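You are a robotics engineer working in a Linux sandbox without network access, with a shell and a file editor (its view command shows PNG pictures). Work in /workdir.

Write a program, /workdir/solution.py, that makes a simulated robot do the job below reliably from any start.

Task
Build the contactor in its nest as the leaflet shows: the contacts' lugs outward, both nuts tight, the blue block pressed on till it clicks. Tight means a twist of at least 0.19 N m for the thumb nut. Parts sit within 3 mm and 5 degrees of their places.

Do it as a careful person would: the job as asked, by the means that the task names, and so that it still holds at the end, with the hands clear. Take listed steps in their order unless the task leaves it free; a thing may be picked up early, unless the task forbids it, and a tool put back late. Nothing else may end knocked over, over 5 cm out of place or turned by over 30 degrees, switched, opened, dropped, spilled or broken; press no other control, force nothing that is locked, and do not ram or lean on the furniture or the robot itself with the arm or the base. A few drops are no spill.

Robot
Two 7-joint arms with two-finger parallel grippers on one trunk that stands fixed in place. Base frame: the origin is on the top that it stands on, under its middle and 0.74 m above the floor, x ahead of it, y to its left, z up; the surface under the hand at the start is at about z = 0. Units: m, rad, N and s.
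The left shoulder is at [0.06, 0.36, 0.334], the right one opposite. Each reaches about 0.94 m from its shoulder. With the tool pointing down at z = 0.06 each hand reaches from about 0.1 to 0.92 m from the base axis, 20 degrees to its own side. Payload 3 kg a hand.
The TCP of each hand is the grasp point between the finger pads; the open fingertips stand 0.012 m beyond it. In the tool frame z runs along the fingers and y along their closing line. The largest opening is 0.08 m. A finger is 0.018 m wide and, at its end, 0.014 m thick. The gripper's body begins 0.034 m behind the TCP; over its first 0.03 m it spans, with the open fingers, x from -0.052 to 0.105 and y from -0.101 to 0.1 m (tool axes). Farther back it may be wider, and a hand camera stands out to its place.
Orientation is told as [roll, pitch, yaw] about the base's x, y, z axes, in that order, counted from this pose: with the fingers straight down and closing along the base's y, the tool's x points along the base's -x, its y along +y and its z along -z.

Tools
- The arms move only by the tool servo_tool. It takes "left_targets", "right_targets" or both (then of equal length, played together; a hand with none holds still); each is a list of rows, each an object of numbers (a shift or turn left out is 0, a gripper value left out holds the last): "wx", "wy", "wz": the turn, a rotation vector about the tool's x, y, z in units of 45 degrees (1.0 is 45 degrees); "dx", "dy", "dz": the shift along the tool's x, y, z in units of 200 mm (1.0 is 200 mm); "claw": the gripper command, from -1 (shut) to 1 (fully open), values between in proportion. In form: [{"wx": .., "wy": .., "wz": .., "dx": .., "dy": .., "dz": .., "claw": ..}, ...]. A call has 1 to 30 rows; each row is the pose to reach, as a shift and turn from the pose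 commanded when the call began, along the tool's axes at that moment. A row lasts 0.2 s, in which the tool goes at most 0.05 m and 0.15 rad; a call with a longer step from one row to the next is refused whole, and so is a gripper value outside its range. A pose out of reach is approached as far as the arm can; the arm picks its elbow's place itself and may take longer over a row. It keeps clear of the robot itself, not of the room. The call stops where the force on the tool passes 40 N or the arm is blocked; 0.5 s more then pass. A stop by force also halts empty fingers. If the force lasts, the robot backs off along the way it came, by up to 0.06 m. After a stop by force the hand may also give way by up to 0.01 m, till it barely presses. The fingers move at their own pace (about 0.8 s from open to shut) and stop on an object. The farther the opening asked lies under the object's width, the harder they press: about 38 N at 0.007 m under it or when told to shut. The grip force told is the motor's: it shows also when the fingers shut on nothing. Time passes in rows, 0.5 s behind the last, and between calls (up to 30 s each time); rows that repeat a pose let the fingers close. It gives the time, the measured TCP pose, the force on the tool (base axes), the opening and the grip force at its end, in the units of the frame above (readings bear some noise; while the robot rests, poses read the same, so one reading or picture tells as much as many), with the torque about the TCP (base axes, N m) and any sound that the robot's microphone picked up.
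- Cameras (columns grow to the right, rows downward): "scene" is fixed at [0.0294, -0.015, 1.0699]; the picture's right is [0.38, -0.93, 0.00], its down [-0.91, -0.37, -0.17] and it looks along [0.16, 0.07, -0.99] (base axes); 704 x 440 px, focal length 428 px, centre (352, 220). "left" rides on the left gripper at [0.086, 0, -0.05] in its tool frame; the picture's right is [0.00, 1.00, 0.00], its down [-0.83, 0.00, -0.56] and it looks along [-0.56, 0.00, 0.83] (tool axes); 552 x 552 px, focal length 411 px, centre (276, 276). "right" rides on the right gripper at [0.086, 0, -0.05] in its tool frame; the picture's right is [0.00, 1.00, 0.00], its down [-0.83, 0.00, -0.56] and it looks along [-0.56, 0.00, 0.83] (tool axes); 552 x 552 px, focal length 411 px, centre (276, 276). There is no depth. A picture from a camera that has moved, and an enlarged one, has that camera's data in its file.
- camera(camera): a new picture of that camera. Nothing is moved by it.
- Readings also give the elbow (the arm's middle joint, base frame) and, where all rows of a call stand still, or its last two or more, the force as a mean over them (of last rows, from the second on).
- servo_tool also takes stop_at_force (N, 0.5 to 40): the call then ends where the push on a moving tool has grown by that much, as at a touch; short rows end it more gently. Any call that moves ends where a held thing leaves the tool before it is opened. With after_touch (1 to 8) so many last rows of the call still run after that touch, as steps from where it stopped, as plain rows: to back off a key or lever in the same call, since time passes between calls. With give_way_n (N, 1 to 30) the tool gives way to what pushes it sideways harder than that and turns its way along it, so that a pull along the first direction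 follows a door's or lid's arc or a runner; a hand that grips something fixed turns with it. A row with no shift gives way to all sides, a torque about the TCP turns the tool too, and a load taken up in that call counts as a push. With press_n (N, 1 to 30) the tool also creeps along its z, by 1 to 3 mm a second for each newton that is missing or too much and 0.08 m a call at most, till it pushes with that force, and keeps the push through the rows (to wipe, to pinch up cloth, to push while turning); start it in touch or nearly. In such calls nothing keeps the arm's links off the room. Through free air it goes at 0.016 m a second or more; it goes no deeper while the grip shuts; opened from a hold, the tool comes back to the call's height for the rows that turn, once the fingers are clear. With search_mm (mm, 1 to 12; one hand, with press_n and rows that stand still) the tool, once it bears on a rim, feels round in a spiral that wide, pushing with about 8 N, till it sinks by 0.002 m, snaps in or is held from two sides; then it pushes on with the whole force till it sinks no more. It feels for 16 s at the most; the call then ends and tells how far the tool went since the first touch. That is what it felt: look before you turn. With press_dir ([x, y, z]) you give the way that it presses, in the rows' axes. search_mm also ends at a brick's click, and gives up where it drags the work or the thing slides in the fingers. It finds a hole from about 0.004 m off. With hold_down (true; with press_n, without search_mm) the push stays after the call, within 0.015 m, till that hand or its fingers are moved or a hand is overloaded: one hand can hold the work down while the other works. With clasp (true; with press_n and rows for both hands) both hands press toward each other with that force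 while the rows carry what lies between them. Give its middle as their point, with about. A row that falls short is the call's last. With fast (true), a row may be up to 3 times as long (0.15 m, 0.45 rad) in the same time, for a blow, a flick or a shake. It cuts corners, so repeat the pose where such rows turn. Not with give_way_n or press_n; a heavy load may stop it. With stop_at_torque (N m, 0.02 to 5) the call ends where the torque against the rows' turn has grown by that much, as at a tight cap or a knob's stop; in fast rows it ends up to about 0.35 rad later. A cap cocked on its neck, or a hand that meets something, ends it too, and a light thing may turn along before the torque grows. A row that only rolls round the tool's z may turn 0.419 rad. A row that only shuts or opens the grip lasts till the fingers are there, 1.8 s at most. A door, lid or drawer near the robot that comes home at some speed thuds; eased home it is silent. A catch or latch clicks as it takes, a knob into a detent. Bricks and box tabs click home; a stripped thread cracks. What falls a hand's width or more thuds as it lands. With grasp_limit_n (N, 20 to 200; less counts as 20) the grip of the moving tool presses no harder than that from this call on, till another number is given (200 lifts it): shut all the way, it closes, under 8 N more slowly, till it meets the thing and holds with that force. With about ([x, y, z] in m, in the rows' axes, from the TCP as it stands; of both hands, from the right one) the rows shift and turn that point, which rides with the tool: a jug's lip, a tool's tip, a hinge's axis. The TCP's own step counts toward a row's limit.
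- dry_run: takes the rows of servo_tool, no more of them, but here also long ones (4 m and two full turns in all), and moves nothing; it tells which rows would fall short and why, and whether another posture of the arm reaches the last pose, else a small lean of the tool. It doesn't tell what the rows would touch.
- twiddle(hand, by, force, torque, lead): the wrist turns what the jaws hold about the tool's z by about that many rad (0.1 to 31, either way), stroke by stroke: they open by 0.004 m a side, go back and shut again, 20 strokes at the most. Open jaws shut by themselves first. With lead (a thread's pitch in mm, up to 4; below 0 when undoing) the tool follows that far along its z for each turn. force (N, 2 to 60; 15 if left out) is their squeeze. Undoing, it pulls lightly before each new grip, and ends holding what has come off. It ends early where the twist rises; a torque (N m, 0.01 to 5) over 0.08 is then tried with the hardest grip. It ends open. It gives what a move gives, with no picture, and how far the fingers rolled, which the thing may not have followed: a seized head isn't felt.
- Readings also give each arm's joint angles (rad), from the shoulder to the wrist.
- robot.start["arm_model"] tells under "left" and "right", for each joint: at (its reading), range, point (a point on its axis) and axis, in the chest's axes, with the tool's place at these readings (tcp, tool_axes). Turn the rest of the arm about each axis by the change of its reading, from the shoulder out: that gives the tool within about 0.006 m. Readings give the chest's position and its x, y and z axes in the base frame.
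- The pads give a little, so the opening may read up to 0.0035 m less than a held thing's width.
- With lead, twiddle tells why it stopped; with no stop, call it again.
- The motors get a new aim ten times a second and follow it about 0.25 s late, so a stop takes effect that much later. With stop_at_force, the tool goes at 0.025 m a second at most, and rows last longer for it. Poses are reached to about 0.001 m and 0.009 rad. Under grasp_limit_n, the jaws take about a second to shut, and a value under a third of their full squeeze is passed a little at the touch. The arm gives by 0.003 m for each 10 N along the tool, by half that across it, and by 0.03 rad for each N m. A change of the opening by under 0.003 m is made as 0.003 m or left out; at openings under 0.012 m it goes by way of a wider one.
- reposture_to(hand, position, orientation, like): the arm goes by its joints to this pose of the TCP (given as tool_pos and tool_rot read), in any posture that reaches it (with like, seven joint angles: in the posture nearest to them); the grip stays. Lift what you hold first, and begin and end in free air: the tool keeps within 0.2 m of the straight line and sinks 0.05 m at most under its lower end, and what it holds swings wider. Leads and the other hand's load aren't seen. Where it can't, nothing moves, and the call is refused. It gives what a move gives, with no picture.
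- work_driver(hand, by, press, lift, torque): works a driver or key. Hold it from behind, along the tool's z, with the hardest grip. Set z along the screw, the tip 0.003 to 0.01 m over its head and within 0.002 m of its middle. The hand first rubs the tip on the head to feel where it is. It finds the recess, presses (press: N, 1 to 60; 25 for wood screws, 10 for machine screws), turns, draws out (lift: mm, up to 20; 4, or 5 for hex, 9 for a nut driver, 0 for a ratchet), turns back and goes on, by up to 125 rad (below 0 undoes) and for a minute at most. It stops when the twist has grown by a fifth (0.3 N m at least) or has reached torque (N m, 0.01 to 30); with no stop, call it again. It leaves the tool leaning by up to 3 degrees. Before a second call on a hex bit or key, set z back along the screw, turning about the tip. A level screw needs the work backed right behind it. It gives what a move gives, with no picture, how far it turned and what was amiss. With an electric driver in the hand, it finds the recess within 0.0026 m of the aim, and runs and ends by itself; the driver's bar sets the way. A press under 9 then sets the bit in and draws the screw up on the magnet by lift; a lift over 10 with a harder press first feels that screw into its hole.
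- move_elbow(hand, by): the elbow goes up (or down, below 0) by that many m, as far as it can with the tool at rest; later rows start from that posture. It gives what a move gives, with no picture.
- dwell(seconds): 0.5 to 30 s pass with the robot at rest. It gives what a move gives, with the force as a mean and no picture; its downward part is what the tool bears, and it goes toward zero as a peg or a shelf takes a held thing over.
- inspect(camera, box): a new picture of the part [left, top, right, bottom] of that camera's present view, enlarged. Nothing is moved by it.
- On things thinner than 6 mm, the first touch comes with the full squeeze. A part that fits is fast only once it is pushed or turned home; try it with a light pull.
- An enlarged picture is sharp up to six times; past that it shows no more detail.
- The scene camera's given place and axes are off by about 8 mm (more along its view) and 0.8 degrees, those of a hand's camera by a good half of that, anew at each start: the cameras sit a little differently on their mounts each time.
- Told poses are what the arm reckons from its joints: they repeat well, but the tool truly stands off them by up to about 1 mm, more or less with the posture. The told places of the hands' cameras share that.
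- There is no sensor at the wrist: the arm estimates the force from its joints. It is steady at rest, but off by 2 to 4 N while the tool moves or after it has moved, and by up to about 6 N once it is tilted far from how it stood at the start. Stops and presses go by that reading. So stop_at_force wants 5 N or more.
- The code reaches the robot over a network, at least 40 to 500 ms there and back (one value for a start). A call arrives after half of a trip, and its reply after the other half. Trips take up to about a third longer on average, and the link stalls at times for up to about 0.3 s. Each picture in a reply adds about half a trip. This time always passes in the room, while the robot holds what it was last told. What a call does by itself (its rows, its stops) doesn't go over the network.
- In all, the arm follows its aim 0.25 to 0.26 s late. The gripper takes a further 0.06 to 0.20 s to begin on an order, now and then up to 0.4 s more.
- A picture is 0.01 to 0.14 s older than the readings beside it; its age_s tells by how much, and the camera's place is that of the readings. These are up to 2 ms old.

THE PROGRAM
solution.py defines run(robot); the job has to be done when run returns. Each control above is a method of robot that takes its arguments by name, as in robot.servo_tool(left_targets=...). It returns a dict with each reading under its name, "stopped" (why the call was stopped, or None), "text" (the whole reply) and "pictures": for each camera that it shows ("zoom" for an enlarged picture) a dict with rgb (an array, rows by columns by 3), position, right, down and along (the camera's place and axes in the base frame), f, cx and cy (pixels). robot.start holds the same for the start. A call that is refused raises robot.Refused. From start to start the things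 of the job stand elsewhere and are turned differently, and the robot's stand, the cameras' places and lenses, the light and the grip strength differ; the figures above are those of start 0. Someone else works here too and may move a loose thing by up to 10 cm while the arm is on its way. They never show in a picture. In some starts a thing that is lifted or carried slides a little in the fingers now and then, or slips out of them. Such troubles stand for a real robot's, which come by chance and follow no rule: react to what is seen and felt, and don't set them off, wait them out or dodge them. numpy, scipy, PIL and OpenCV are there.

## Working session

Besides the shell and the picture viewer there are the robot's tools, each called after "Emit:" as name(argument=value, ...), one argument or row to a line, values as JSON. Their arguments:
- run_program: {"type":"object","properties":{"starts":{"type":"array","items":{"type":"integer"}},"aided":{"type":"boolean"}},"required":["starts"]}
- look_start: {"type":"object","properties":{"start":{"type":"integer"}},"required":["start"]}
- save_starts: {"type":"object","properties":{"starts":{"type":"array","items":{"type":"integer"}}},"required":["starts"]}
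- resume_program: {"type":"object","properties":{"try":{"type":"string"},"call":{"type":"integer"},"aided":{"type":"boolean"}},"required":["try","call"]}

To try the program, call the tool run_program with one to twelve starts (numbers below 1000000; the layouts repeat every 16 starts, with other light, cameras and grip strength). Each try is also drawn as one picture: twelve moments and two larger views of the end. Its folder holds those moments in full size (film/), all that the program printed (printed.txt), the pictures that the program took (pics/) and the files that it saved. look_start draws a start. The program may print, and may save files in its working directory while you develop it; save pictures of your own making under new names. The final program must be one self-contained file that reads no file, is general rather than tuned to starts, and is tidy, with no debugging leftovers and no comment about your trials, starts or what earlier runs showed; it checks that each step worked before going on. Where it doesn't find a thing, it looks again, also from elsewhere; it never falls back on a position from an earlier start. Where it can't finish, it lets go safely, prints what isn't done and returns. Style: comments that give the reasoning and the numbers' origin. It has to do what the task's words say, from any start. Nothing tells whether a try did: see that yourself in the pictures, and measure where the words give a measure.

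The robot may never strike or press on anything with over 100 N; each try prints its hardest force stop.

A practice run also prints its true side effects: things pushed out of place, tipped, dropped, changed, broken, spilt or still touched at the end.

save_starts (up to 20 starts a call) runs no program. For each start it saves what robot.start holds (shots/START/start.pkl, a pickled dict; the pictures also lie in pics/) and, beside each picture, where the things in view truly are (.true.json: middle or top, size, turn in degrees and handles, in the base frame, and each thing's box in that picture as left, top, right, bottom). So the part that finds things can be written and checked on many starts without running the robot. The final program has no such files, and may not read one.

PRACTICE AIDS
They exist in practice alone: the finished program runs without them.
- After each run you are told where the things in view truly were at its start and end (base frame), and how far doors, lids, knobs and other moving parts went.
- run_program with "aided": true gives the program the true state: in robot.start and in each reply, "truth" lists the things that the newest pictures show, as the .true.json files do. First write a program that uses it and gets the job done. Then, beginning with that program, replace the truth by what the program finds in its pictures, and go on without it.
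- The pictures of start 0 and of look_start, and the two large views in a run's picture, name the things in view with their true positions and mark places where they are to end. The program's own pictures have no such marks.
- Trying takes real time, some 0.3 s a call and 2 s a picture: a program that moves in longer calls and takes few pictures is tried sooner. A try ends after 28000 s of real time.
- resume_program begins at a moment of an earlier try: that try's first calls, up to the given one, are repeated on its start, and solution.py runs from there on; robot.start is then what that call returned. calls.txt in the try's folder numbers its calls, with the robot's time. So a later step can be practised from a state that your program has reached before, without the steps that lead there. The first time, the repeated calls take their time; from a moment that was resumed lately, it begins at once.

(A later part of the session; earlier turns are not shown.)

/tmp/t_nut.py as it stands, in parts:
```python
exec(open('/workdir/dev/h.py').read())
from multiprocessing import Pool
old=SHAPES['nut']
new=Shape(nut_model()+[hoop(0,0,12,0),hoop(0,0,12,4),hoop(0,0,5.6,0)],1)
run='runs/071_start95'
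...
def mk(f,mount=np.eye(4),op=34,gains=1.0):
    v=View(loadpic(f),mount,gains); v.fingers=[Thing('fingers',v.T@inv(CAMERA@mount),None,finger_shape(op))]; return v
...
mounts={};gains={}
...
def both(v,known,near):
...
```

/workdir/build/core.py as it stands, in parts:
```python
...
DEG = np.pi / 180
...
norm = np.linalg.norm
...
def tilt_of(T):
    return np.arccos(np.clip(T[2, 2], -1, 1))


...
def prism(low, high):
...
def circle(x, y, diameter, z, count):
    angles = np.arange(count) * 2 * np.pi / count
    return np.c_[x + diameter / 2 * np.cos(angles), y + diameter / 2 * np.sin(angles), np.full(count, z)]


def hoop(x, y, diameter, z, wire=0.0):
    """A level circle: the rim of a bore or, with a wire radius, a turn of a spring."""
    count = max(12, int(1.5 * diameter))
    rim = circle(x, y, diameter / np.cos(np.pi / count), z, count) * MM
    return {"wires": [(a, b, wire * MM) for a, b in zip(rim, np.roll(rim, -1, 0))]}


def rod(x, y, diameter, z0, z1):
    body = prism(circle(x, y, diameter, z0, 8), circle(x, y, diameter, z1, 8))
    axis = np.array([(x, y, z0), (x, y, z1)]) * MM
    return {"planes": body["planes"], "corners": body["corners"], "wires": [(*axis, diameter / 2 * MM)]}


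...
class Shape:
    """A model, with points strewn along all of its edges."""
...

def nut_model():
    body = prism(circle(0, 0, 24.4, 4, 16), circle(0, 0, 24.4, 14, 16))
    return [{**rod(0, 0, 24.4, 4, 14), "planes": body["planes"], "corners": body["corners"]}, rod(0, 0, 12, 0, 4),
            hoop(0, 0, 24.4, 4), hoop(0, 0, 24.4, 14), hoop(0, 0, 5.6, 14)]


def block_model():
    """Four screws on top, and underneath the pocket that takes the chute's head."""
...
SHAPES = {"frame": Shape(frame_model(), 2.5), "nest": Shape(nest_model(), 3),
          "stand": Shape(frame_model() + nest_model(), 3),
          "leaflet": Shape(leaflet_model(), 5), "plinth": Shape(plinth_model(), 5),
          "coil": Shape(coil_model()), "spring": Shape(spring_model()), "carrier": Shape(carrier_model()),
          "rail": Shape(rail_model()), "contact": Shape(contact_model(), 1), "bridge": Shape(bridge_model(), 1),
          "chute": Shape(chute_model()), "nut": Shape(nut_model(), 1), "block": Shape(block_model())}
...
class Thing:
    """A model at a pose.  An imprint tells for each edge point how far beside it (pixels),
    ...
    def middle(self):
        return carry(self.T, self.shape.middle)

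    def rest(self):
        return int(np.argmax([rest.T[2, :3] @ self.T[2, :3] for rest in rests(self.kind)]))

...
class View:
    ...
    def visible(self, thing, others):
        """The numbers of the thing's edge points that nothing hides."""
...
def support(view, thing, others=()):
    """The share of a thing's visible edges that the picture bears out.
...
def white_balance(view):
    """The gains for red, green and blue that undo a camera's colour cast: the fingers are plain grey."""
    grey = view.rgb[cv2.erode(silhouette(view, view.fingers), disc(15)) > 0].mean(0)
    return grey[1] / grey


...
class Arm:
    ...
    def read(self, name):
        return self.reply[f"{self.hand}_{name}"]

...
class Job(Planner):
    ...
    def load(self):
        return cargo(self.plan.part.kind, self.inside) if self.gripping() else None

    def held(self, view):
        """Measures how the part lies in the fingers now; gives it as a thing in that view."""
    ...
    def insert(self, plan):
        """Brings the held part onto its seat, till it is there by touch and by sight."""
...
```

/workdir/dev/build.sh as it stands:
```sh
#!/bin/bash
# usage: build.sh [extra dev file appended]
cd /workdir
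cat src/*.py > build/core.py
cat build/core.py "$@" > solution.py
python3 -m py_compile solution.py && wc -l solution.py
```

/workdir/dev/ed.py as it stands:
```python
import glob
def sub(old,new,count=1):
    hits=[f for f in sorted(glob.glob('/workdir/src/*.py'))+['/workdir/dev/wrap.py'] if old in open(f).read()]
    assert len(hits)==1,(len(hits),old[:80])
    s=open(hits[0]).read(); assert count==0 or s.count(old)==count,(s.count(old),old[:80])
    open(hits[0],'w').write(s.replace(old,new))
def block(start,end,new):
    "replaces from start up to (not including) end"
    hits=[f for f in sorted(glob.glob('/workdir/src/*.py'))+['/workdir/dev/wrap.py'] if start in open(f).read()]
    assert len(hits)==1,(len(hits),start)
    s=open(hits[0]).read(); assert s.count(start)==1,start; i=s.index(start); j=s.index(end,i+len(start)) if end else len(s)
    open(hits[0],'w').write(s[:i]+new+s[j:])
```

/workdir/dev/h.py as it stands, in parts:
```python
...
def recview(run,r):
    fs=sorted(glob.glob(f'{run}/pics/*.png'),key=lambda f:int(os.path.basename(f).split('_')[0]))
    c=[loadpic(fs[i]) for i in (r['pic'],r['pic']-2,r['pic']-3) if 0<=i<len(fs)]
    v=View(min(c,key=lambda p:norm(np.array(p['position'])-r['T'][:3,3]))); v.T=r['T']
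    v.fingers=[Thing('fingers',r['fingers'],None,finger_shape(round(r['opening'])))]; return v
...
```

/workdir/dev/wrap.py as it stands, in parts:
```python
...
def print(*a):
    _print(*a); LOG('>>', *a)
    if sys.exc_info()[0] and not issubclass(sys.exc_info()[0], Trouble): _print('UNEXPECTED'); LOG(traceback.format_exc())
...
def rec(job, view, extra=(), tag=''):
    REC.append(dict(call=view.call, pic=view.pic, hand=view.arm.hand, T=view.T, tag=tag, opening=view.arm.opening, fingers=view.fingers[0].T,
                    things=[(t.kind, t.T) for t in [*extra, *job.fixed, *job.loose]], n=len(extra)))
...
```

View /tmp/boss.png

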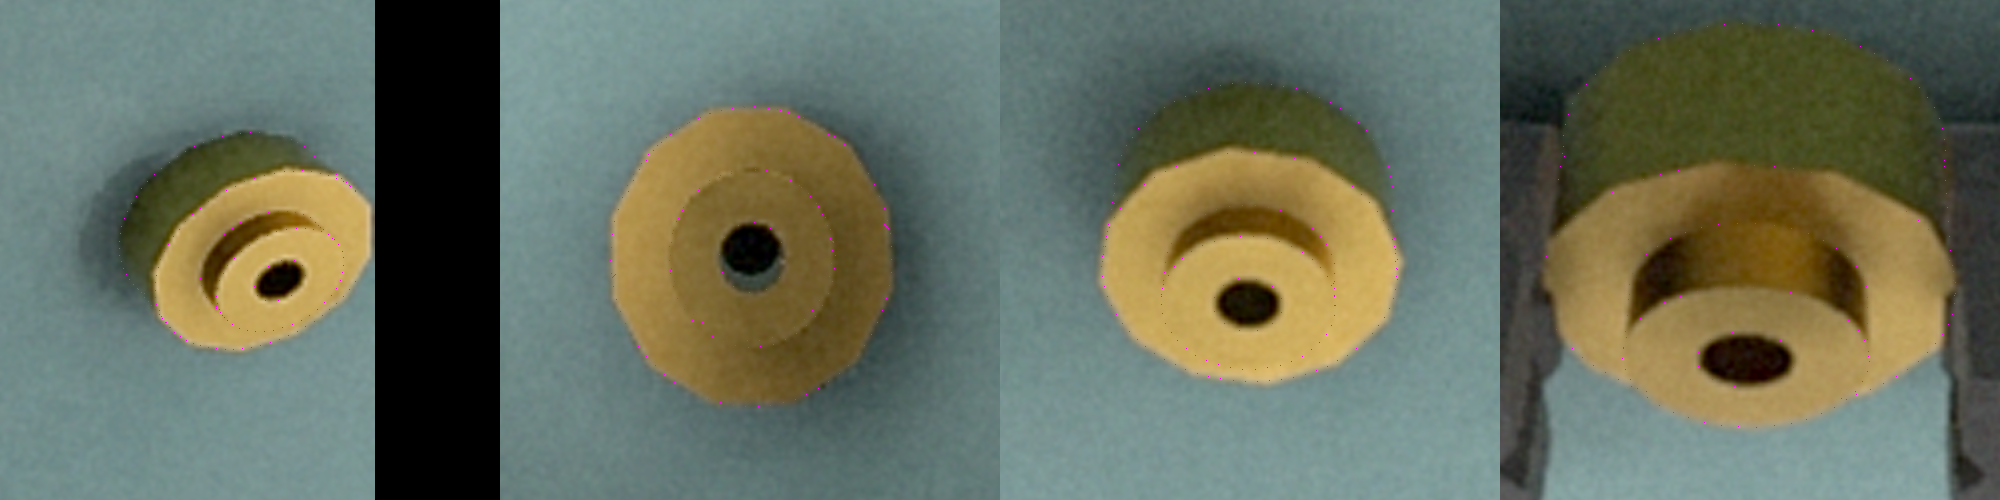

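```bash
cd /workdir && python3 - <<'EOF'
import sys; sys.path.insert(0,'/workdir/dev')
from ed import *
sub('''def nut_model():
    body = prism(circle(0, 0, 24.4, 4, 16), circle(0, 0, 24.4, 14, 16))
    return [{**rod(0, 0, 24.4, 4, 14), "planes": body["planes"], "corners": body["corners"]}, rod(0, 0, 12, 0, 4),
            hoop(0, 0, 24.4, 4), hoop(0, 0, 24.4, 14), hoop(0, 0, 5.6, 14)]
''','''def nut_model():
    """A knob on a boss; the boss's rims are what tells a nut that lies upside down."""
    body = prism(circle(0, 0, 24.4, 4, 16), circle(0, 0, 24.4, 14, 16))
    rims = [hoop(0, 0, diameter, z) for diameter, z in ((5.6, 0), (14, 0), (14, 4), (24.4, 4), (24.4, 14), (5.6, 14))]
    knob = {**rod(0, 0, 24.4, 4, 14), "planes": body["planes"], "corners": body["corners"]}
    return [knob, rod(0, 0, 14, 0, 4), *rims]
''')
EOF
sed -i '/^V=\[mk/,$d' /tmp/t_nut.py && python3 - <<'EOF'
s=open('/tmp/t_nut.py').read()
s=s.replace("old=SHAPES['nut']\nnew=Shape(nut_model()+[hoop(0,0,12,0),hoop(0,0,12,4),hoop(0,0,5.6,0)],1)","""new=SHAPES['nut']
body = prism(circle(0, 0, 24.4, 4, 16), circle(0, 0, 24.4, 14, 16))
old=Shape([{**rod(0, 0, 24.4, 4, 14), "planes": body["planes"], "corners": body["corners"]}, rod(0, 0, 12, 0, 4),hoop(0, 0, 24.4, 4), hoop(0, 0, 24.4, 14), hoop(0, 0, 5.6, 14)],1)""")
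s+='''
for name,op in (('715_left',34),('736_left',34),('746_right',34),('750_right',24)):
    h=name.split('_')[1]; v=mk(f'{run}/pics/{name}.png',mounts[h],op,gains[h])
    print(name,both(v,known,np.array([.195,-.007])))
jobs=[];held=[]
for run2 in sorted(glob.glob('runs/0[2-7]*_start*')):
    if not os.path.exists(run2+'/rec.pkl') or not os.path.exists(run2+'/pics'): continue
    try: R=pickle.load(open(run2+'/rec.pkl','rb'))
    except Exception: continue
    for r in R:
        if r['tag']=='note':
            for k,T in r['things']:
                if k=='nut' and norm(T[:2,3]-r['fingers'][:2,3])<0.03 and r['fingers'][2,3]<0.1 and (Thing(k,T).rest() or run2[5:8] in ('065','068')): jobs.append((run2,r,T))
        if r['tag'] in('held','sits') and r['things'][0][0]=='nut' and run2[5:8]=='068': held.append((run2,r))
def one(a):
    run2,r,T=a; v=recview(run2,r); v.gains=white_balance(v)
    known=[Thing(k,U) for k,U in r['things'] if U is not T]
    o=both(v,known,Thing('nut',T).middle()); rest=Thing('nut',T).rest()
    ok=o.split('||')[1].endswith(f', {rest})]')
    return rest,ok,f"{run2[5:]} {r['pic']} tilt {tilt_of(r['fingers'])/DEG:.0f} rest {rest} "+o
def two(a):
    run2,r=a; v=recview(run2,r); out=[]
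    others=[Thing(k,U) for k,U in r['things'][1:]]
    for sh in (old,new):
        SHAPES['nut']=sh; t=Thing('nut',r['things'][0][1]); out+= [support(v,t,others),len(v.visible(t,others))]
    return out
with Pool(os.cpu_count()) as p:
    res=p.map(one,jobs)
    print(Counter((a,b) for a,b,_ in res))
    for a,b,o in res:
        if a==2 or not b: print(o)
    H=np.array(p.map(two,held[::2])); print(H.mean(0), (H[:,2]-H[:,0]).min())
'''
open('/tmp/t_nut.py','w').write(s)
EOF
timeout 280 python3 /tmp/t_nut.py
```

```text
left ['000_left.png', '006_left.png', '070_left.png', '074_left.png', '078_left.png', '081_left.png'] -2.0 -2.0 0.6 0.1 0.3 0.0 0.7353443503379822
right ['000_right.png', '007_right.png', '046_right.png', '050_right.png', '054_right.png', '058_right.png'] 3.4 0.1 -0.6 0.0 -0.4 -0.3 0.7152650356292725
715_left 0.77/41.8/0.79 0.82/41.5/0.89 -> [(0.82, 0)]   ||   0.77/41.8/0.79 0.78/56.5/0.79 -> [(0.78, 2)]
736_left 0.84/44.4/0.76 0.88/40.8/0.85 -> [(0.88, 0)]   ||   0.84/44.4/0.76 0.85/67.6/0.80 -> [(0.85, 2)]
746_right 0.80/45.3/0.70 0.85/45.0/0.81 -> [(0.84, 0)]   ||   0.80/45.3/0.70 0.80/56.7/0.72 -> [(0.8, 2)]
750_right 0.55/14.5/0.55 0.60/17.3/0.67 -> [(0.6, 2)]   ||   0.55/14.5/0.55 0.68/40.1/0.81 -> [(0.68, 2)]
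Counter({(0, True): 65, (1, True): 10, (2, True): 2, (0, False): 2, (1, False): 1})
027_start4 210 tilt 30 rest 2 0.58/ 7.1/0.41 0.90/51.7/0.92 -> [(0.9, 2)]   ||   0.60/11.5/0.44 0.95/93.3/0.97 -> [(0.95, 2)]
028_start13 200 tilt 30 rest 1 -0.00/-0.0/0.32 -0.00/-0.0/0.30 -> []   ||   -0.00/ 0.0/0.37 -0.00/-0.0/0.19 -> []
065_start187 37 tilt 15 rest 0 -0.00/ 0.0/0.99 -0.00/ 0.0/0.42 -> []   ||   -0.00/ 0.0/0.99 -0.00/-0.0/0.27 -> []
065_start187 203 tilt 0 rest 0 0.53/21.4/0.77 0.34/ 2.2/0.42 -> [(0.41, 1)]   ||   0.53/21.4/0.77 0.30/-1.8/0.31 -> [(0.38, 1)]
067_start75 217 tilt 30 rest 2 0.60/11.5/0.45 0.87/48.3/0.91 -> [(0.87, 2)]   ||   0.61/12.4/0.45 0.92/88.0/0.97 -> [(0.92, 2)]
[  0.892 127.577   0.888 130.041] -0.026762962341308594
```

```bash
cd /workdir && dev/build.sh && awk 'length>120' solution.py; md5sum solution.py; wc -l solution.py; cp solution.py /tmp/solution_final7.py; rm -rf /tmp/src_072; cp -r src /tmp/src_072; diff /tmp/solution_final6.py solution.py; python3 -c "import ast;ast.parse(open('solution.py').read())"
```

```text
2564 solution.py
ff04d2c1d7af6fa4d8194a4131e6b848  solution.py
2564 solution.py
302a303
>     """A knob on a boss; the boss's rims are what tells a nut that lies upside down."""
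304,305c305,307
<     return [{**rod(0, 0, 24.4, 4, 14), "planes": body["planes"], "corners": body["corners"]}, rod(0, 0, 12, 0, 4),
<             hoop(0, 0, 24.4, 4), hoop(0, 0, 24.4, 14), hoop(0, 0, 5.6, 14)]
---
>     rims = [hoop(0, 0, diameter, z) for diameter, z in ((5.6, 0), (14, 0), (14, 4), (24.4, 4), (24.4, 14), (5.6, 14))]
>     knob = {**rod(0, 0, 24.4, 4, 14), "planes": body["planes"], "corners": body["corners"]}
>     return [knob, rod(0, 0, 14, 0, 4), *rims]
```

Emit:
run_program(
  starts=[160,161,162,163,164,166,168,197,215],
)

```text
start 160: the program ran to its end; ended at 1341 s after 741 calls; force stops 0; side effects: none; picture: runs/072_start160/film.png
truly, at the start (base frame, m): magnet coil middle [0.3, 0.317, 0.014], turned -12.0 degrees; return spring middle [0.442, 0.133, 0.007], turned -48.0 degrees; contact carrier middle [0.239, 0.444, 0.02], turned 132.0 degrees; contact bridge middle [0.369, -0.08, 0.006], turned 96.0 degrees; contact bridge middle [0.366, -0.15, 0.006], turned -35.0 degrees; contact bridge middle [0.251, -0.18, 0.006], turned 157.0 degrees; terminal rail middle [0.078, 0.163, 0.011], turned 91.0 degrees; fixed contact middle [0.12, 0.059, 0.01], turned 20.0 degrees; fixed contact middle [0.181, -0.248, 0.01], turned 59.0 degrees; fixed contact middle [0.154, -0.035, 0.01], turned -130.0 degrees; terminal rail middle [0.382, 0.448, 0.011], turned 160.0 degrees; fixed contact middle [0.396, 0.031, 0.01], turned 64.0 degrees; fixed contact middle [0.301, 0.011, 0.01], turned 18.0 degrees; fixed contact middle [0.335, -0.288, 0.01], turned 68.0 degrees; arc chute middle [0.412, 0.276, 0.02], turned 110.0 degrees; thumb nut middle [0.097, -0.078, 0.007], turned -80.0 degrees
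truly, at the end (base frame, m): magnet coil middle [0.3, 0.151, 0.026], turned -180.0 degrees; return spring middle [0.301, 0.15, 0.047], turned 3.0 degrees; contact carrier middle [0.3, 0.151, 0.074], turned 90.0 degrees; contact bridge middle [0.301, 0.121, 0.089], turned 90.0 degrees; contact bridge middle [0.3, 0.151, 0.089], turned -90.0 degrees; contact bridge middle [0.3, 0.181, 0.089], turned 90.0 degrees; terminal rail middle [0.271, 0.15, 0.077], turned 90.0 degrees; fixed contact middle [0.27, 0.12, 0.086], turned -90.0 degrees; fixed contact middle [0.27, 0.18, 0.086], turned -90.0 degrees; fixed contact middle [0.27, 0.15, 0.086], turned -90.0 degrees; terminal rail middle [0.33, 0.15, 0.077], turned 90.0 degrees; fixed contact middle [0.33, 0.12, 0.085], turned 89.0 degrees; fixed contact middle [0.33, 0.15, 0.085], turned 89.0 degrees; fixed contact middle [0.331, 0.18, 0.085], turned 88.0 degrees; arc chute middle [0.3, 0.15, 0.095], turned 90.0 degrees; thumb nut middle [0.3, 0.208, 0.115], turned -129.0 degrees
The contactor is built.

start 161: the program ran to its end; ended at 965 s after 522 calls; force stops 0; side effects: none; picture: runs/072_start161/film.png
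truly, at the start (base frame, m): magnet coil middle [0.228, 0.242, 0.014], turned 78.0 degrees; return spring middle [0.124, -0.029, 0.007], turned 38.0 degrees; contact carrier middle [0.31, 0.139, 0.02], turned -171.0 degrees; contact bridge middle [0.14, 0.133, 0.006], turned 23.0 degrees; contact bridge middle [0.398, -0.153, 0.006], turned 138.0 degrees; contact bridge middle [0.195, -0.06, 0.006], turned 13.0 degrees; terminal rail middle [0.271, 0.403, 0.011], turned 5.0 degrees; fixed contact middle [0.464, -0.279, 0.01], turned -138.0 degrees; fixed contact middle [0.288, -0.133, 0.01], turned 110.0 degrees; fixed contact middle [0.084, -0.107, 0.01], turned -88.0 degrees; terminal rail middle [0.529, 0.275, 0.011], turned 15.0 degrees; fixed contact middle [0.327, -0.224, 0.01], turned -117.0 degrees; fixed contact middle [0.424, -0.095, 0.01], turned -18.0 degrees; fixed contact middle [0.208, -0.404, 0.01], turned -109.0 degrees; arc chute middle [0.417, 0.14, 0.02], turned 75.0 degrees; thumb nut middle [0.253, -0.196, 0.007], turned -112.0 degrees
truly, at the end (base frame, m): magnet coil middle [0.3, 0.0, 0.026], turned 0.0 degrees; contact carrier middle [0.3, 0.0, 0.074], turned -90.0 degrees; contact bridge middle [0.14, 0.133, 0.006], turned 23.0 degrees; contact bridge middle [0.398, -0.153, 0.006], turned 138.0 degrees; contact bridge middle [0.195, -0.06, 0.006], turned 13.0 degrees; terminal rail middle [0.46, 0.09, 0.009], turned -89.0 degrees; fixed contact middle [0.464, -0.279, 0.01], turned -138.0 degrees; fixed contact middle [0.288, -0.133, 0.01], turned 110.0 degrees; fixed contact middle [0.084, -0.107, 0.01], turned -88.0 degrees; terminal rail middle [0.27, 0.0, 0.077], turned -90.0 degrees; fixed contact middle [0.327, -0.224,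 0.01], turned -117.0 degrees; fixed contact middle [0.438, -0.08, 0.01], turned 0.0 degrees; fixed contact middle [0.208, -0.404, 0.01], turned -109.0 degrees; arc chute middle [0.353, 0.263, 0.02], turned 106.0 degrees; thumb nut middle [0.253, -0.196, 0.007], turned -112.0 degrees; thumb nut middle [0.278, -0.26, 0.007], turned -177.0 degrees
Setback: the left arm stopped on its way: stopped in row 8 (left hand): the held thing left the tool; the commanded pose is now the measured one
Setback: the left arm stopped on its way: stopped in row 16 (left hand): the held thing left the tool; the commanded pose is now the measured one
Setback: the fingers closed to 0.0 mm on the rail
Setback: no rail can be taken from where it lies
Setback: no rail can be taken from where it lies
Setback: no rail can be taken from where it lies
Setback: no rail can be taken from where it lies
Setback: no rail can be taken from where it lies
Setback: no rail can be taken from where it lies
Not finished: no further rail could be built in.  Not built in: 1 x rail, 6 x contact, 3 x bridge, 1 x chute, 2 x nut, 1 x block.

start 162: the program ran to its end; ended at 1151 s after 645 calls; force stops 0; side effects: none; picture: runs/072_start162/film.png
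truly, at the start (base frame, m): magnet coil middle [0.417, 0.327, 0.014], turned -18.0 degrees; return spring middle [0.394, 0.081, 0.007], turned -88.0 degrees; contact bridge middle [0.448, -0.237, 0.006], turned 48.0 degrees; contact bridge middle [0.343, -0.218, 0.006], turned 97.0 degrees; contact bridge middle [0.188, -0.266, 0.006], turned 83.0 degrees; terminal rail middle [0.227, 0.334, 0.011], turned 110.0 degrees; fixed contact middle [0.178, 0.109, 0.01], turned -171.0 degrees; fixed contact middle [0.407, -0.122, 0.01], turned -145.0 degrees; terminal rail middle [0.251, 0.204, 0.011], turned 166.0 degrees; fixed contact middle [0.255, -0.377, 0.01], turned 102.0 degrees; fixed contact middle [0.184, -0.207, 0.01], turned -129.0 degrees; fixed contact middle [0.405, -0.068, 0.01], turned 75.0 degrees; arc chute middle [0.39, 0.199, 0.02], turned 60.0 degrees; thumb nut middle [0.523, -0.242, 0.007], turned -80.0 degrees; thumb nut middle [0.265, -0.161, 0.007], turned -129.0 degrees; auxiliary block middle [0.232, -0.08, 0.013], turned -55.0 degrees
truly, at the end (base frame, m): contact bridge middle [0.3, 0.051, 0.089], turned 90.0 degrees; contact bridge middle [0.3, 0.021, 0.089], turned 90.0 degrees; terminal rail middle [0.33, 0.05, 0.077], turned 90.0 degrees; fixed contact middle [0.269, 0.051, 0.085], turned -90.0 degrees; fixed contact middle [0.331, 0.05, 0.086], turned 90.0 degrees; fixed contact middle [0.269, 0.08, 0.085], turned -90.0 degrees; terminal rail middle [0.27, 0.051, 0.077], turned -90.0 degrees; fixed contact middle [0.331, 0.021, 0.086], turned 91.0 degrees; fixed contact middle [0.269, 0.021, 0.085], turned -90.0 degrees; fixed contact middle [0.331, 0.08, 0.086], turned 89.0 degrees; arc chute middle [0.3, 0.05, 0.095],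 turned 90.0 degrees; thumb nut middle [0.3, 0.108, 0.115], turned -139.0 degrees; thumb nut middle [0.3, -0.008, 0.115], turned -176.0 degrees; auxiliary block middle [0.3, 0.05, 0.121], turned -90.0 degrees
The contactor is built.

start 163: the program ran to its end; ended at 1593 s after 738 calls; force stops 0; side effects: none; picture: runs/072_start163/film.png
truly, at the start (base frame, m): magnet coil middle [0.516, 0.261, 0.014], turned 5.0 degrees; return spring middle [0.321, 0.117, 0.007], turned -125.0 degrees; contact carrier middle [0.121, -0.027, 0.02], turned 84.0 degrees; contact bridge middle [0.217, -0.407, 0.006], turned -79.0 degrees; contact bridge middle [0.273, -0.227, 0.006], turned 174.0 degrees; contact bridge middle [0.209, -0.256, 0.006], turned -62.0 degrees; terminal rail middle [0.288, 0.267, 0.011], turned -107.0 degrees; fixed contact middle [0.406, -0.108, 0.01], turned -145.0 degrees; fixed contact middle [0.319, -0.189, 0.01], turned 154.0 degrees; fixed contact middle [0.269, -0.351, 0.01], turned 67.0 degrees; terminal rail middle [0.418, 0.19, 0.011], turned -72.0 degrees; fixed contact middle [0.369, -0.369, 0.01], turned 33.0 degrees; fixed contact middle [0.399, -0.26, 0.01], turned -88.0 degrees; fixed contact middle [0.372, -0.196, 0.01], turned 178.0 degrees; arc chute middle [0.119, 0.132, 0.02], turned -180.0 degrees; thumb nut middle [0.426, -0.447, 0.007], turned 121.0 degrees
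truly, at the end (base frame, m): contact carrier middle [0.299, -0.05, 0.074], turned 90.0 degrees; contact bridge middle [0.299, -0.079, 0.089], turned -90.0 degrees; contact bridge middle [0.299, -0.02, 0.089], turned 91.0 degrees; contact bridge middle [0.3, -0.05, 0.089], turned -90.0 degrees; terminal rail middle [0.27, -0.05, 0.077], turned -90.0 degrees; fixed contact middle [0.27, -0.079, 0.086], turned -90.0 degrees; fixed contact middle [0.33, -0.02, 0.085], turned 89.0 degrees; fixed contact middle [0.331, -0.081, 0.085], turned 90.0 degrees; terminal rail middle [0.33, -0.05, 0.077], turned -90.0 degrees; fixed contact middle [0.331, -0.051, 0.085], turned 89.0 degrees; fixed contact middle [0.269, -0.049, 0.086], turned -91.0 degrees; fixed contact middle [0.269, -0.019, 0.086], turned -90.0 degrees; arc chute middle [0.3, -0.05, 0.095], turned 90.0 degrees; thumb nut middle [0.3, 0.008, 0.115], turned 80.0 degrees; thumb nut middle [0.3, -0.108, 0.115], turned 92.0 degrees; auxiliary block middle [0.3, -0.05, 0.121], turned 91.0 degrees
Setback: the spot for the contact is not bare
Setback: the left arm stopped on its way: stopped in row 5 (left hand): the held thing left the tool; the commanded pose is now the measured one
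The contactor is built.

start 164: the program ran to its end; ended at 1658 s after 821 calls; force stops 0; side effects: none; picture: runs/072_start164/film.png
truly, at the start (base frame, m): magnet coil middle [0.458, 0.103, 0.014], turned -66.0 degrees; return spring middle [0.426, 0.015, 0.007], turned -73.0 degrees; contact carrier middle [0.26, 0.304, 0.02], turned -75.0 degrees; contact bridge middle [0.224, -0.189, 0.006], turned 115.0 degrees; contact bridge middle [0.246, -0.261, 0.006], turned 107.0 degrees; contact bridge middle [0.404, -0.061, 0.006], turned -109.0 degrees; terminal rail middle [0.055, 0.173, 0.011], turned -83.0 degrees; fixed contact middle [0.19, -0.314, 0.01], turned -128.0 degrees; fixed contact middle [0.474, -0.121, 0.01], turned -88.0 degrees; fixed contact middle [0.31, -0.107, 0.01], turned 130.0 degrees; terminal rail middle [0.216, 0.421, 0.011], turned -31.0 degrees; fixed contact middle [0.145, -0.084, 0.01], turned -143.0 degrees; fixed contact middle [0.132, 0.039, 0.01], turned 147.0 degrees; fixed contact middle [0.472, -0.057, 0.01], turned 45.0 degrees; arc chute middle [0.391, 0.37, 0.02], turned -156.0 degrees; thumb nut middle [0.086, -0.197, 0.007], turned -88.0 degrees
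truly, at the end (base frame, m): magnet coil middle [0.301, 0.101, 0.026], turned 0.0 degrees; return spring middle [0.301, 0.1, 0.047], turned -86.0 degrees; contact carrier middle [0.301, 0.101, 0.074], turned -90.0 degrees; contact bridge middle [0.301, 0.101, 0.089], turned 90.0 degrees; contact bridge middle [0.301, 0.131, 0.089], turned 90.0 degrees; contact bridge middle [0.3, 0.071, 0.089], turned -90.0 degrees; terminal rail middle [0.331, 0.1, 0.077], turned -90.0 degrees; fixed contact middle [0.27, 0.1, 0.085], turned -90.0 degrees; fixed contact middle [0.27, 0.13, 0.085], turned -89.0 degrees; fixed contact middle [0.332, 0.07, 0.086], turned 91.0 degrees; terminal rail middle [0.271, 0.1, 0.077], turned -90.0 degrees; fixed contact middle [0.27, 0.07, 0.085], turned -91.0 degrees; fixed contact middle [0.332, 0.13, 0.086], turned 89.0 degrees; fixed contact middle [0.332, 0.1, 0.086], turned 90.0 degrees; arc chute middle [0.301, 0.1, 0.095], turned -90.0 degrees; thumb nut middle [0.301, 0.158, 0.115], turned -150.0 degrees
Setback: the left arm stopped on its way: stopped in row 12 (left hand): the held thing left the tool; the commanded pose is now the measured one
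Setback: the right arm stopped on its way: stopped in row 7 (right hand): the held thing left the tool; the commanded pose is now the measured one
Setback: the right arm stopped on its way: stopped in row 9 (right hand): the held thing left the tool; the commanded pose is now the measured one
Setback: the left arm stopped on its way: stopped in row 4 (left hand): the held thing left the tool; the commanded pose is now the measured one
The contactor is built.

start 166: the program ran to its end; ended at 1511 s after 824 calls; force stops 0; side effects: none; picture: runs/072_start166/film.png
truly, at the start (base frame, m): magnet coil middle [0.027, 0.215, 0.014], turned -93.0 degrees; return spring middle [0.446, 0.031, 0.007], turned -146.0 degrees; contact carrier middle [0.186, 0.1, 0.02], turned 85.0 degrees; contact bridge middle [0.47, -0.196, 0.006], turned 12.0 degrees; contact bridge middle [0.456, -0.063, 0.006], turned -68.0 degrees; contact bridge middle [0.238, -0.321, 0.006], turned 19.0 degrees; terminal rail middle [0.422, 0.122, 0.011], turned 8.0 degrees; fixed contact middle [0.352, -0.267, 0.01], turned -164.0 degrees; fixed contact middle [0.206, 0.003, 0.01], turned 58.0 degrees; fixed contact middle [0.211, -0.141, 0.01], turned -133.0 degrees; terminal rail middle [0.43, 0.352, 0.011], turned -93.0 degrees; fixed contact middle [0.304, -0.343, 0.01], turned 4.0 degrees; fixed contact middle [0.414, -0.32, 0.01], turned -173.0 degrees; fixed contact middle [0.151, -0.071, 0.01], turned 151.0 degrees; arc chute middle [0.404, 0.211, 0.02], turned -161.0 degrees; thumb nut middle [0.471, -0.343, 0.007], turned 4.0 degrees
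truly, at the end (base frame, m): contact carrier middle [0.3, -0.001, 0.074], turned 90.0 degrees; contact bridge middle [0.3, -0.001, 0.089], turned 90.0 degrees; contact bridge middle [0.3, 0.029, 0.089], turned -90.0 degrees; contact bridge middle [0.3, -0.03, 0.089], turned 90.0 degrees; terminal rail middle [0.27, -0.001, 0.077], turned -90.0 degrees; fixed contact middle [0.269, -0.001, 0.086], turned -90.0 degrees; fixed contact middle [0.331, 0.03, 0.085], turned 90.0 degrees; fixed contact middle [0.269, -0.031, 0.086], turned -90.0 degrees; terminal rail middle [0.33, 0.0, 0.077], turned -90.0 degrees; fixed contact middle [0.331, 0.0, 0.085], turned 90.0 degrees; fixed contact middle [0.269, 0.029, 0.086], turned -90.0 degrees; fixed contact middle [0.331, -0.03, 0.085], turned 91.0 degrees; arc chute middle [0.299, -0.001, 0.095], turned 90.0 degrees; thumb nut middle [0.3, 0.058, 0.115], turned -59.0 degrees; thumb nut middle [0.3, -0.058, 0.115], turned -121.0 degrees; auxiliary block middle [0.3, -0.001, 0.121], turned 90.0 degrees
Setback: the right arm stopped on its way: stopped in row 4 (right hand): the held thing left the tool; the commanded pose is now the measured one
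Setback: no clear way with the carrier
Setback: the left arm stopped on its way: stopped in row 4 (left hand): the held thing left the tool; the commanded pose is now the measured one
Setback: the left arm stopped on its way: stopped in row 4 (left hand): the held thing left the tool; the commanded pose is now the measured one
Setback: the right arm stopped on its way: stopped in row 17 (right hand): the held thing left the tool; the commanded pose is now the measured one
The contactor is built.

start 168: the program ran to its end; ended at 1402 s after 737 calls; force stops 0; side effects: none; picture: runs/072_start168/film.png
truly, at the start (base frame, m): magnet coil middle [0.24, 0.226, 0.014], turned 10.0 degrees; return spring middle [0.206, -0.013, 0.007], turned -52.0 degrees; contact carrier middle [0.181, 0.353, 0.02], turned 121.0 degrees; contact bridge middle [0.147, -0.234, 0.006], turned 26.0 degrees; contact bridge middle [0.074, -0.091, 0.006], turned -77.0 degrees; contact bridge middle [0.442, 0.017, 0.006], turned 85.0 degrees; terminal rail middle [0.382, 0.329, 0.011], turned 171.0 degrees; fixed contact middle [0.438, 0.1, 0.01], turned -179.0 degrees; fixed contact middle [0.198, -0.098, 0.01], turned -150.0 degrees; fixed contact middle [0.194, 0.149, 0.01], turned 19.0 degrees; terminal rail middle [0.442, 0.454, 0.011], turned 69.0 degrees; fixed contact middle [0.418, -0.105, 0.01], turned 13.0 degrees; fixed contact middle [0.493, -0.179, 0.01], turned -48.0 degrees; fixed contact middle [0.31, -0.126, 0.01], turned 110.0 degrees; arc chute middle [0.403, 0.228, 0.02], turned 156.0 degrees; thumb nut middle [0.385, -0.358, 0.007], turned -79.0 degrees
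truly, at the end (base frame, m): terminal rail middle [0.27, 0.05, 0.077], turned 90.0 degrees; fixed contact middle [0.331, 0.021, 0.085], turned 90.0 degrees; fixed contact middle [0.269, 0.05, 0.086], turned -91.0 degrees; fixed contact middle [0.331, 0.05, 0.085], turned 90.0 degrees; terminal rail middle [0.33, 0.05, 0.077], turned 90.0 degrees; fixed contact middle [0.269, 0.02, 0.086], turned -91.0 degrees; fixed contact middle [0.27, 0.08, 0.086], turned -90.0 degrees; fixed contact middle [0.331, 0.081, 0.085], turned 89.0 degrees; arc chute middle [0.3, 0.05, 0.095], turned 90.0 degrees; thumb nut middle [0.3, 0.108, 0.115], turned -141.0 degrees; thumb nut middle [0.3, -0.008, 0.115], turned 175.0 degrees; auxiliary block middle [0.3, 0.05, 0.121], turned 89.0 degrees
The contactor is built.

start 197: the program ran to its end; ended at 1805 s after 941 calls; force stops 0; side effects: none; picture: runs/072_start197/film.png
truly, at the start (base frame, m): magnet coil middle [0.279, 0.227, 0.014], turned -14.0 degrees; return spring middle [0.106, -0.236, 0.007], turned -95.0 degrees; contact carrier middle [0.11, 0.067, 0.02], turned -51.0 degrees; contact bridge middle [0.228, -0.349, 0.006], turned -150.0 degrees; contact bridge middle [0.3, -0.472, 0.006], turned 73.0 degrees; contact bridge middle [0.403, -0.252, 0.006], turned -21.0 degrees; terminal rail middle [0.173, -0.035, 0.011], turned 153.0 degrees; fixed contact middle [0.396, -0.467, 0.01], turned -98.0 degrees; fixed contact middle [0.42, -0.531, 0.01], turned -161.0 degrees; fixed contact middle [0.353, -0.135, 0.01], turned -39.0 degrees; terminal rail middle [0.29, 0.11, 0.011], turned 82.0 degrees; fixed contact middle [0.161, -0.159, 0.01], turned -177.0 degrees; fixed contact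 middle [0.372, -0.59, 0.01], turned -96.0 degrees; arc chute middle [0.353, -0.072, 0.02], turned -180.0 degrees; thumb nut middle [0.23, -0.509, 0.007], turned 107.0 degrees; thumb nut middle [0.408, -0.322, 0.007], turned -86.0 degrees
truly, at the end (base frame, m): contact bridge middle [0.25, -0.2, 0.089], turned 90.0 degrees; terminal rail middle [0.219, -0.2, 0.077], turned 90.0 degrees; fixed contact middle [0.219, -0.17, 0.086], turned -90.0 degrees; fixed contact middle [0.218, -0.2, 0.086], turned -90.0 degrees; fixed contact middle [0.281, -0.201, 0.085], turned 90.0 degrees; terminal rail middle [0.28, -0.2, 0.077], turned 90.0 degrees; fixed contact middle [0.281, -0.171, 0.085], turned 89.0 degrees; fixed contact middle [0.281, -0.23, 0.085], turned 91.0 degrees; fixed contact middle [0.218, -0.23, 0.086], turned -89.0 degrees; arc chute middle [0.249, -0.2, 0.095], turned -90.0 degrees; thumb nut middle [0.25, -0.258, 0.115], turned 79.0 degrees; thumb nut middle [0.25, -0.142, 0.115], turned -159.0 degrees; auxiliary block middle [0.249, -0.2, 0.121], turned -91.0 degrees
Setback: the right arm stopped on its way: stopped in row 4 (right hand): the held thing left the tool; the commanded pose is now the measured one
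Setback: the left arm stopped on its way: stopped in row 4 (left hand): the held thing left the tool; the commanded pose is now the measured one
Setback: the left arm stopped on its way: stopped in row 4 (left hand): the held thing left the tool; the commanded pose is now the measured one
The contactor is built.

start 215: the program ran to its end; ended at 1493 s after 765 calls; force stops 0; side effects: none; picture: runs/072_start215/film.png
truly, at the start (base frame, m): magnet coil middle [0.29, 0.213, 0.014], turned 29.0 degrees; contact carrier middle [0.138, 0.17, 0.02], turned 20.0 degrees; contact bridge middle [0.191, -0.173, 0.006], turned 18.0 degrees; contact bridge middle [0.459, -0.131, 0.006], turned -51.0 degrees; contact bridge middle [0.444, 0.089, 0.006], turned 93.0 degrees; terminal rail middle [0.262, 0.373, 0.011], turned -90.0 degrees; fixed contact middle [0.201, -0.01, 0.01], turned -168.0 degrees; fixed contact middle [0.507, -0.352, 0.01], turned -89.0 degrees; fixed contact middle [0.445, 0.017, 0.01], turned -165.0 degrees; terminal rail middle [0.416, 0.394, 0.011], turned -160.0 degrees; fixed contact middle [0.387, -0.165, 0.01], turned 0.0 degrees; fixed contact middle [0.384, 0.069, 0.01], turned 1.0 degrees; fixed contact middle [0.15, 0.097, 0.01], turned 130.0 degrees; arc chute middle [0.439, 0.185, 0.02], turned -78.0 degrees; thumb nut middle [0.213, -0.102, 0.007], turned -96.0 degrees; thumb nut middle [0.394, -0.074, 0.007], turned 47.0 degrees
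truly, at the end (base frame, m): contact bridge middle [0.3, 0.08, 0.089], turned -91.0 degrees; terminal rail middle [0.27, 0.049, 0.077], turned -90.0 degrees; fixed contact middle [0.269, 0.019, 0.086], turned -90.0 degrees; fixed contact middle [0.269, 0.05, 0.086], turned -90.0 degrees; fixed contact middle [0.269, 0.079, 0.086], turned -90.0 degrees; terminal rail middle [0.33, 0.05, 0.077], turned -90.0 degrees; fixed contact middle [0.332, 0.08, 0.085], turned 89.0 degrees; fixed contact middle [0.331, 0.02, 0.085], turned 90.0 degrees; fixed contact middle [0.331, 0.05, 0.085], turned 90.0 degrees; arc chute middle [0.3, 0.049, 0.095], turned -90.0 degrees; thumb nut middle [0.3, 0.108, 0.115], turned -170.0 degrees; thumb nut middle [0.3, -0.008, 0.115], turned -28.0 degrees; auxiliary block middle [0.3, 0.049, 0.121], turned 90.0 degrees
The contactor is built.
```

```bash
cd /workdir && ls runs/072_start161/ && cat runs/072_start161/printed.txt && tail -n 150 runs/072_start161/calls.txt | cut -c1-220 && ls runs/072_start161/pics | tail -n 80
```

```text
calls.txt
film
film.png
pics
printed.txt
solution.py
Setback: the left arm stopped on its way: stopped in row 8 (left hand): the held thing left the tool; the commanded pose is now the measured one
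Setback: the left arm stopped on its way: stopped in row 16 (left hand): the held thing left the tool; the commanded pose is now the measured one
Setback: the fingers closed to 0.0 mm on the rail
Setback: no rail can be taken from where it lies
Setback: no rail can be taken from where it lies
Setback: no rail can be taken from where it lies
Setback: no rail can be taken from where it lies
Setback: no rail can be taken from where it lies
Setback: no rail can be taken from where it lies
Not finished: no further rail could be built in.  Not built in: 1 x rail, 6 x contact, 3 x bridge, 1 x chute, 2 x nut, 1 x block.
373 552.3 s dry_run
374 552.4 s dry_run
375 557.7 s servo_tool
376 559.3 s servo_tool
377 559.4 s camera
378 559.8 s dry_run
379 563.4 s servo_tool
380 563.4 s camera
381 564.6 s dry_run
382 568.2 s servo_tool
383 568.3 s camera
384 570.3 s servo_tool
385 571.4 s servo_tool
386 572.8 s servo_tool
387 574.3 s servo_tool
388 576.1 s servo_tool
389 576.2 s dry_run
390 579.8 s servo_tool
391 579.9 s camera
392 580.5 s dry_run
393 586.8 s servo_tool
394 587.9 s reposture_to
395 588.0 s dry_run
396 593.8 s servo_tool
397 595.3 s servo_tool
398 595.4 s inspect
399 595.5 s inspect
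400 595.6 s inspect
401 595.7 s inspect
402 596.5 s dry_run
403 599.5 s servo_tool
404 599.6 s camera
405 599.7 s dry_run
406 602.5 s servo_tool
407 602.6 s camera
408 602.8 s dry_run
409 608.1 s servo_tool
410 608.2 s camera
411 638.1 s dry_run
412 641.0 s servo_tool
413 641.1 s camera
414 641.7 s dry_run
415 648.2 s servo_tool
416 648.3 s inspect
417 648.4 s inspect
418 648.5 s inspect
419 648.6 s inspect
420 649.4 s dry_run
421 652.8 s servo_tool
422 652.9 s camera
423 653.0 s dry_run
424 657.4 s servo_tool
425 657.5 s camera
426 657.6 s dry_run
427 662.0 s servo_tool
428 662.0 s camera
429 692.1 s dry_run
430 693.9 s servo_tool
431 693.9 s camera
432 694.4 s dry_run
433 700.9 s servo_tool
434 701.0 s inspect
435 701.1 s inspect
436 701.2 s inspect
437 701.3 s inspect
438 702.1 s dry_run
439 705.5 s servo_tool
440 705.5 s camera
441 705.7 s dry_run
442 710.1 s servo_tool
443 710.1 s camera
444 710.3 s dry_run
445 714.7 s servo_tool
446 714.7 s camera
447 744.7 s dry_run
448 746.4 s servo_tool
449 746.5 s camera
450 747.0 s dry_run
451 753.5 s servo_tool
452 753.6 s inspect
453 753.7 s inspect
454 753.8 s inspect
455 753.9 s inspect
456 754.9 s dry_run
457 758.2 s servo_tool
458 758.3 s camera
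459 758.5 s dry_run
460 762.8 s servo_tool
461 762.9 s camera
462 763.1 s dry_run
463 767.4 s servo_tool
464 767.5 s camera
465 797.6 s dry_run
466 799.4 s servo_tool
467 799.4 s camera
468 799.9 s dry_run
469 806.4 s servo_tool
470 806.7 s inspect
471 806.8 s inspect
472 806.9 s inspect
473 807.0 s inspect
474 807.7 s dry_run
475 811.1 s servo_tool
476 811.2 s camera
477 811.3 s dry_run
478 815.7 s servo_tool
479 815.8 s camera
480 815.9 s dry_run
481 820.3 s servo_tool
482 820.4 s camera
483 850.5 s dry_run
484 852.2 s servo_tool
485 852.3 s camera
486 852.8 s dry_run
487 859.4 s servo_tool
488 859.4 s inspect
489 859.5 s inspect
490 859.6 s inspect
491 859.7 s inspect
492 860.7 s dry_run
493 864.1 s servo_tool
494 864.1 s camera
495 864.3 s dry_run
496 868.7 s servo_tool
497 868.8 s camera
498 869.0 s dry_run
499 873.3 s servo_tool
500 873.4 s camera
501 903.5 s dry_run
502 905.2 s servo_tool
503 905.3 s camera
504 905.7 s dry_run
505 912.2 s servo_tool
506 912.3 s inspect
507 912.4 s inspect
508 912.5 s inspect
509 912.6 s inspect
510 913.4 s dry_run
511 916.8 s servo_tool
512 916.8 s camera
513 917.0 s dry_run
514 921.4 s servo_tool
515 921.4 s camera
516 921.6 s dry_run
517 926.0 s servo_tool
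518 926.0 s camera
519 956.1 s dry_run
520 962.3 s servo_tool
521 963.9 s servo_tool
522 965.3 s reposture_to
474_left.json
474_left.png
477_zoom.json
477_zoom.png
478_zoom.json
478_zoom.png
479_zoom.json
479_zoom.png
480_zoom.json
480_zoom.png
483_left.json
483_left.png
486_left.json
486_left.png
489_left.json
489_left.png
493_left.json
493_left.png
496_zoom.json
496_zoom.png
497_zoom.json
497_zoom.png
498_zoom.json
498_zoom.png
499_zoom.json
499_zoom.png
502_left.json
502_left.png
505_left.json
505_left.png
508_left.json
508_left.png
512_left.json
512_left.png
515_zoom.json
515_zoom.png
516_zoom.json
516_zoom.png
517_zoom.json
517_zoom.png
518_zoom.json
518_zoom.png
521_left.json
521_left.png
524_left.json
524_left.png
527_left.json
527_left.png
531_left.json
531_left.png
534_zoom.json
534_zoom.png
535_zoom.json
535_zoom.png
536_zoom.json
536_zoom.png
537_zoom.json
537_zoom.png
540_left.json
540_left.png
543_left.json
543_left.png
546_left.json
546_left.png
550_left.json
550_left.png
553_zoom.json
553_zoom.png
554_zoom.json
554_zoom.png
555_zoom.json
555_zoom.png
556_zoom.json
556_zoom.png
559_left.json
559_left.png
562_left.json
562_left.png
565_left.json
565_left.png
```

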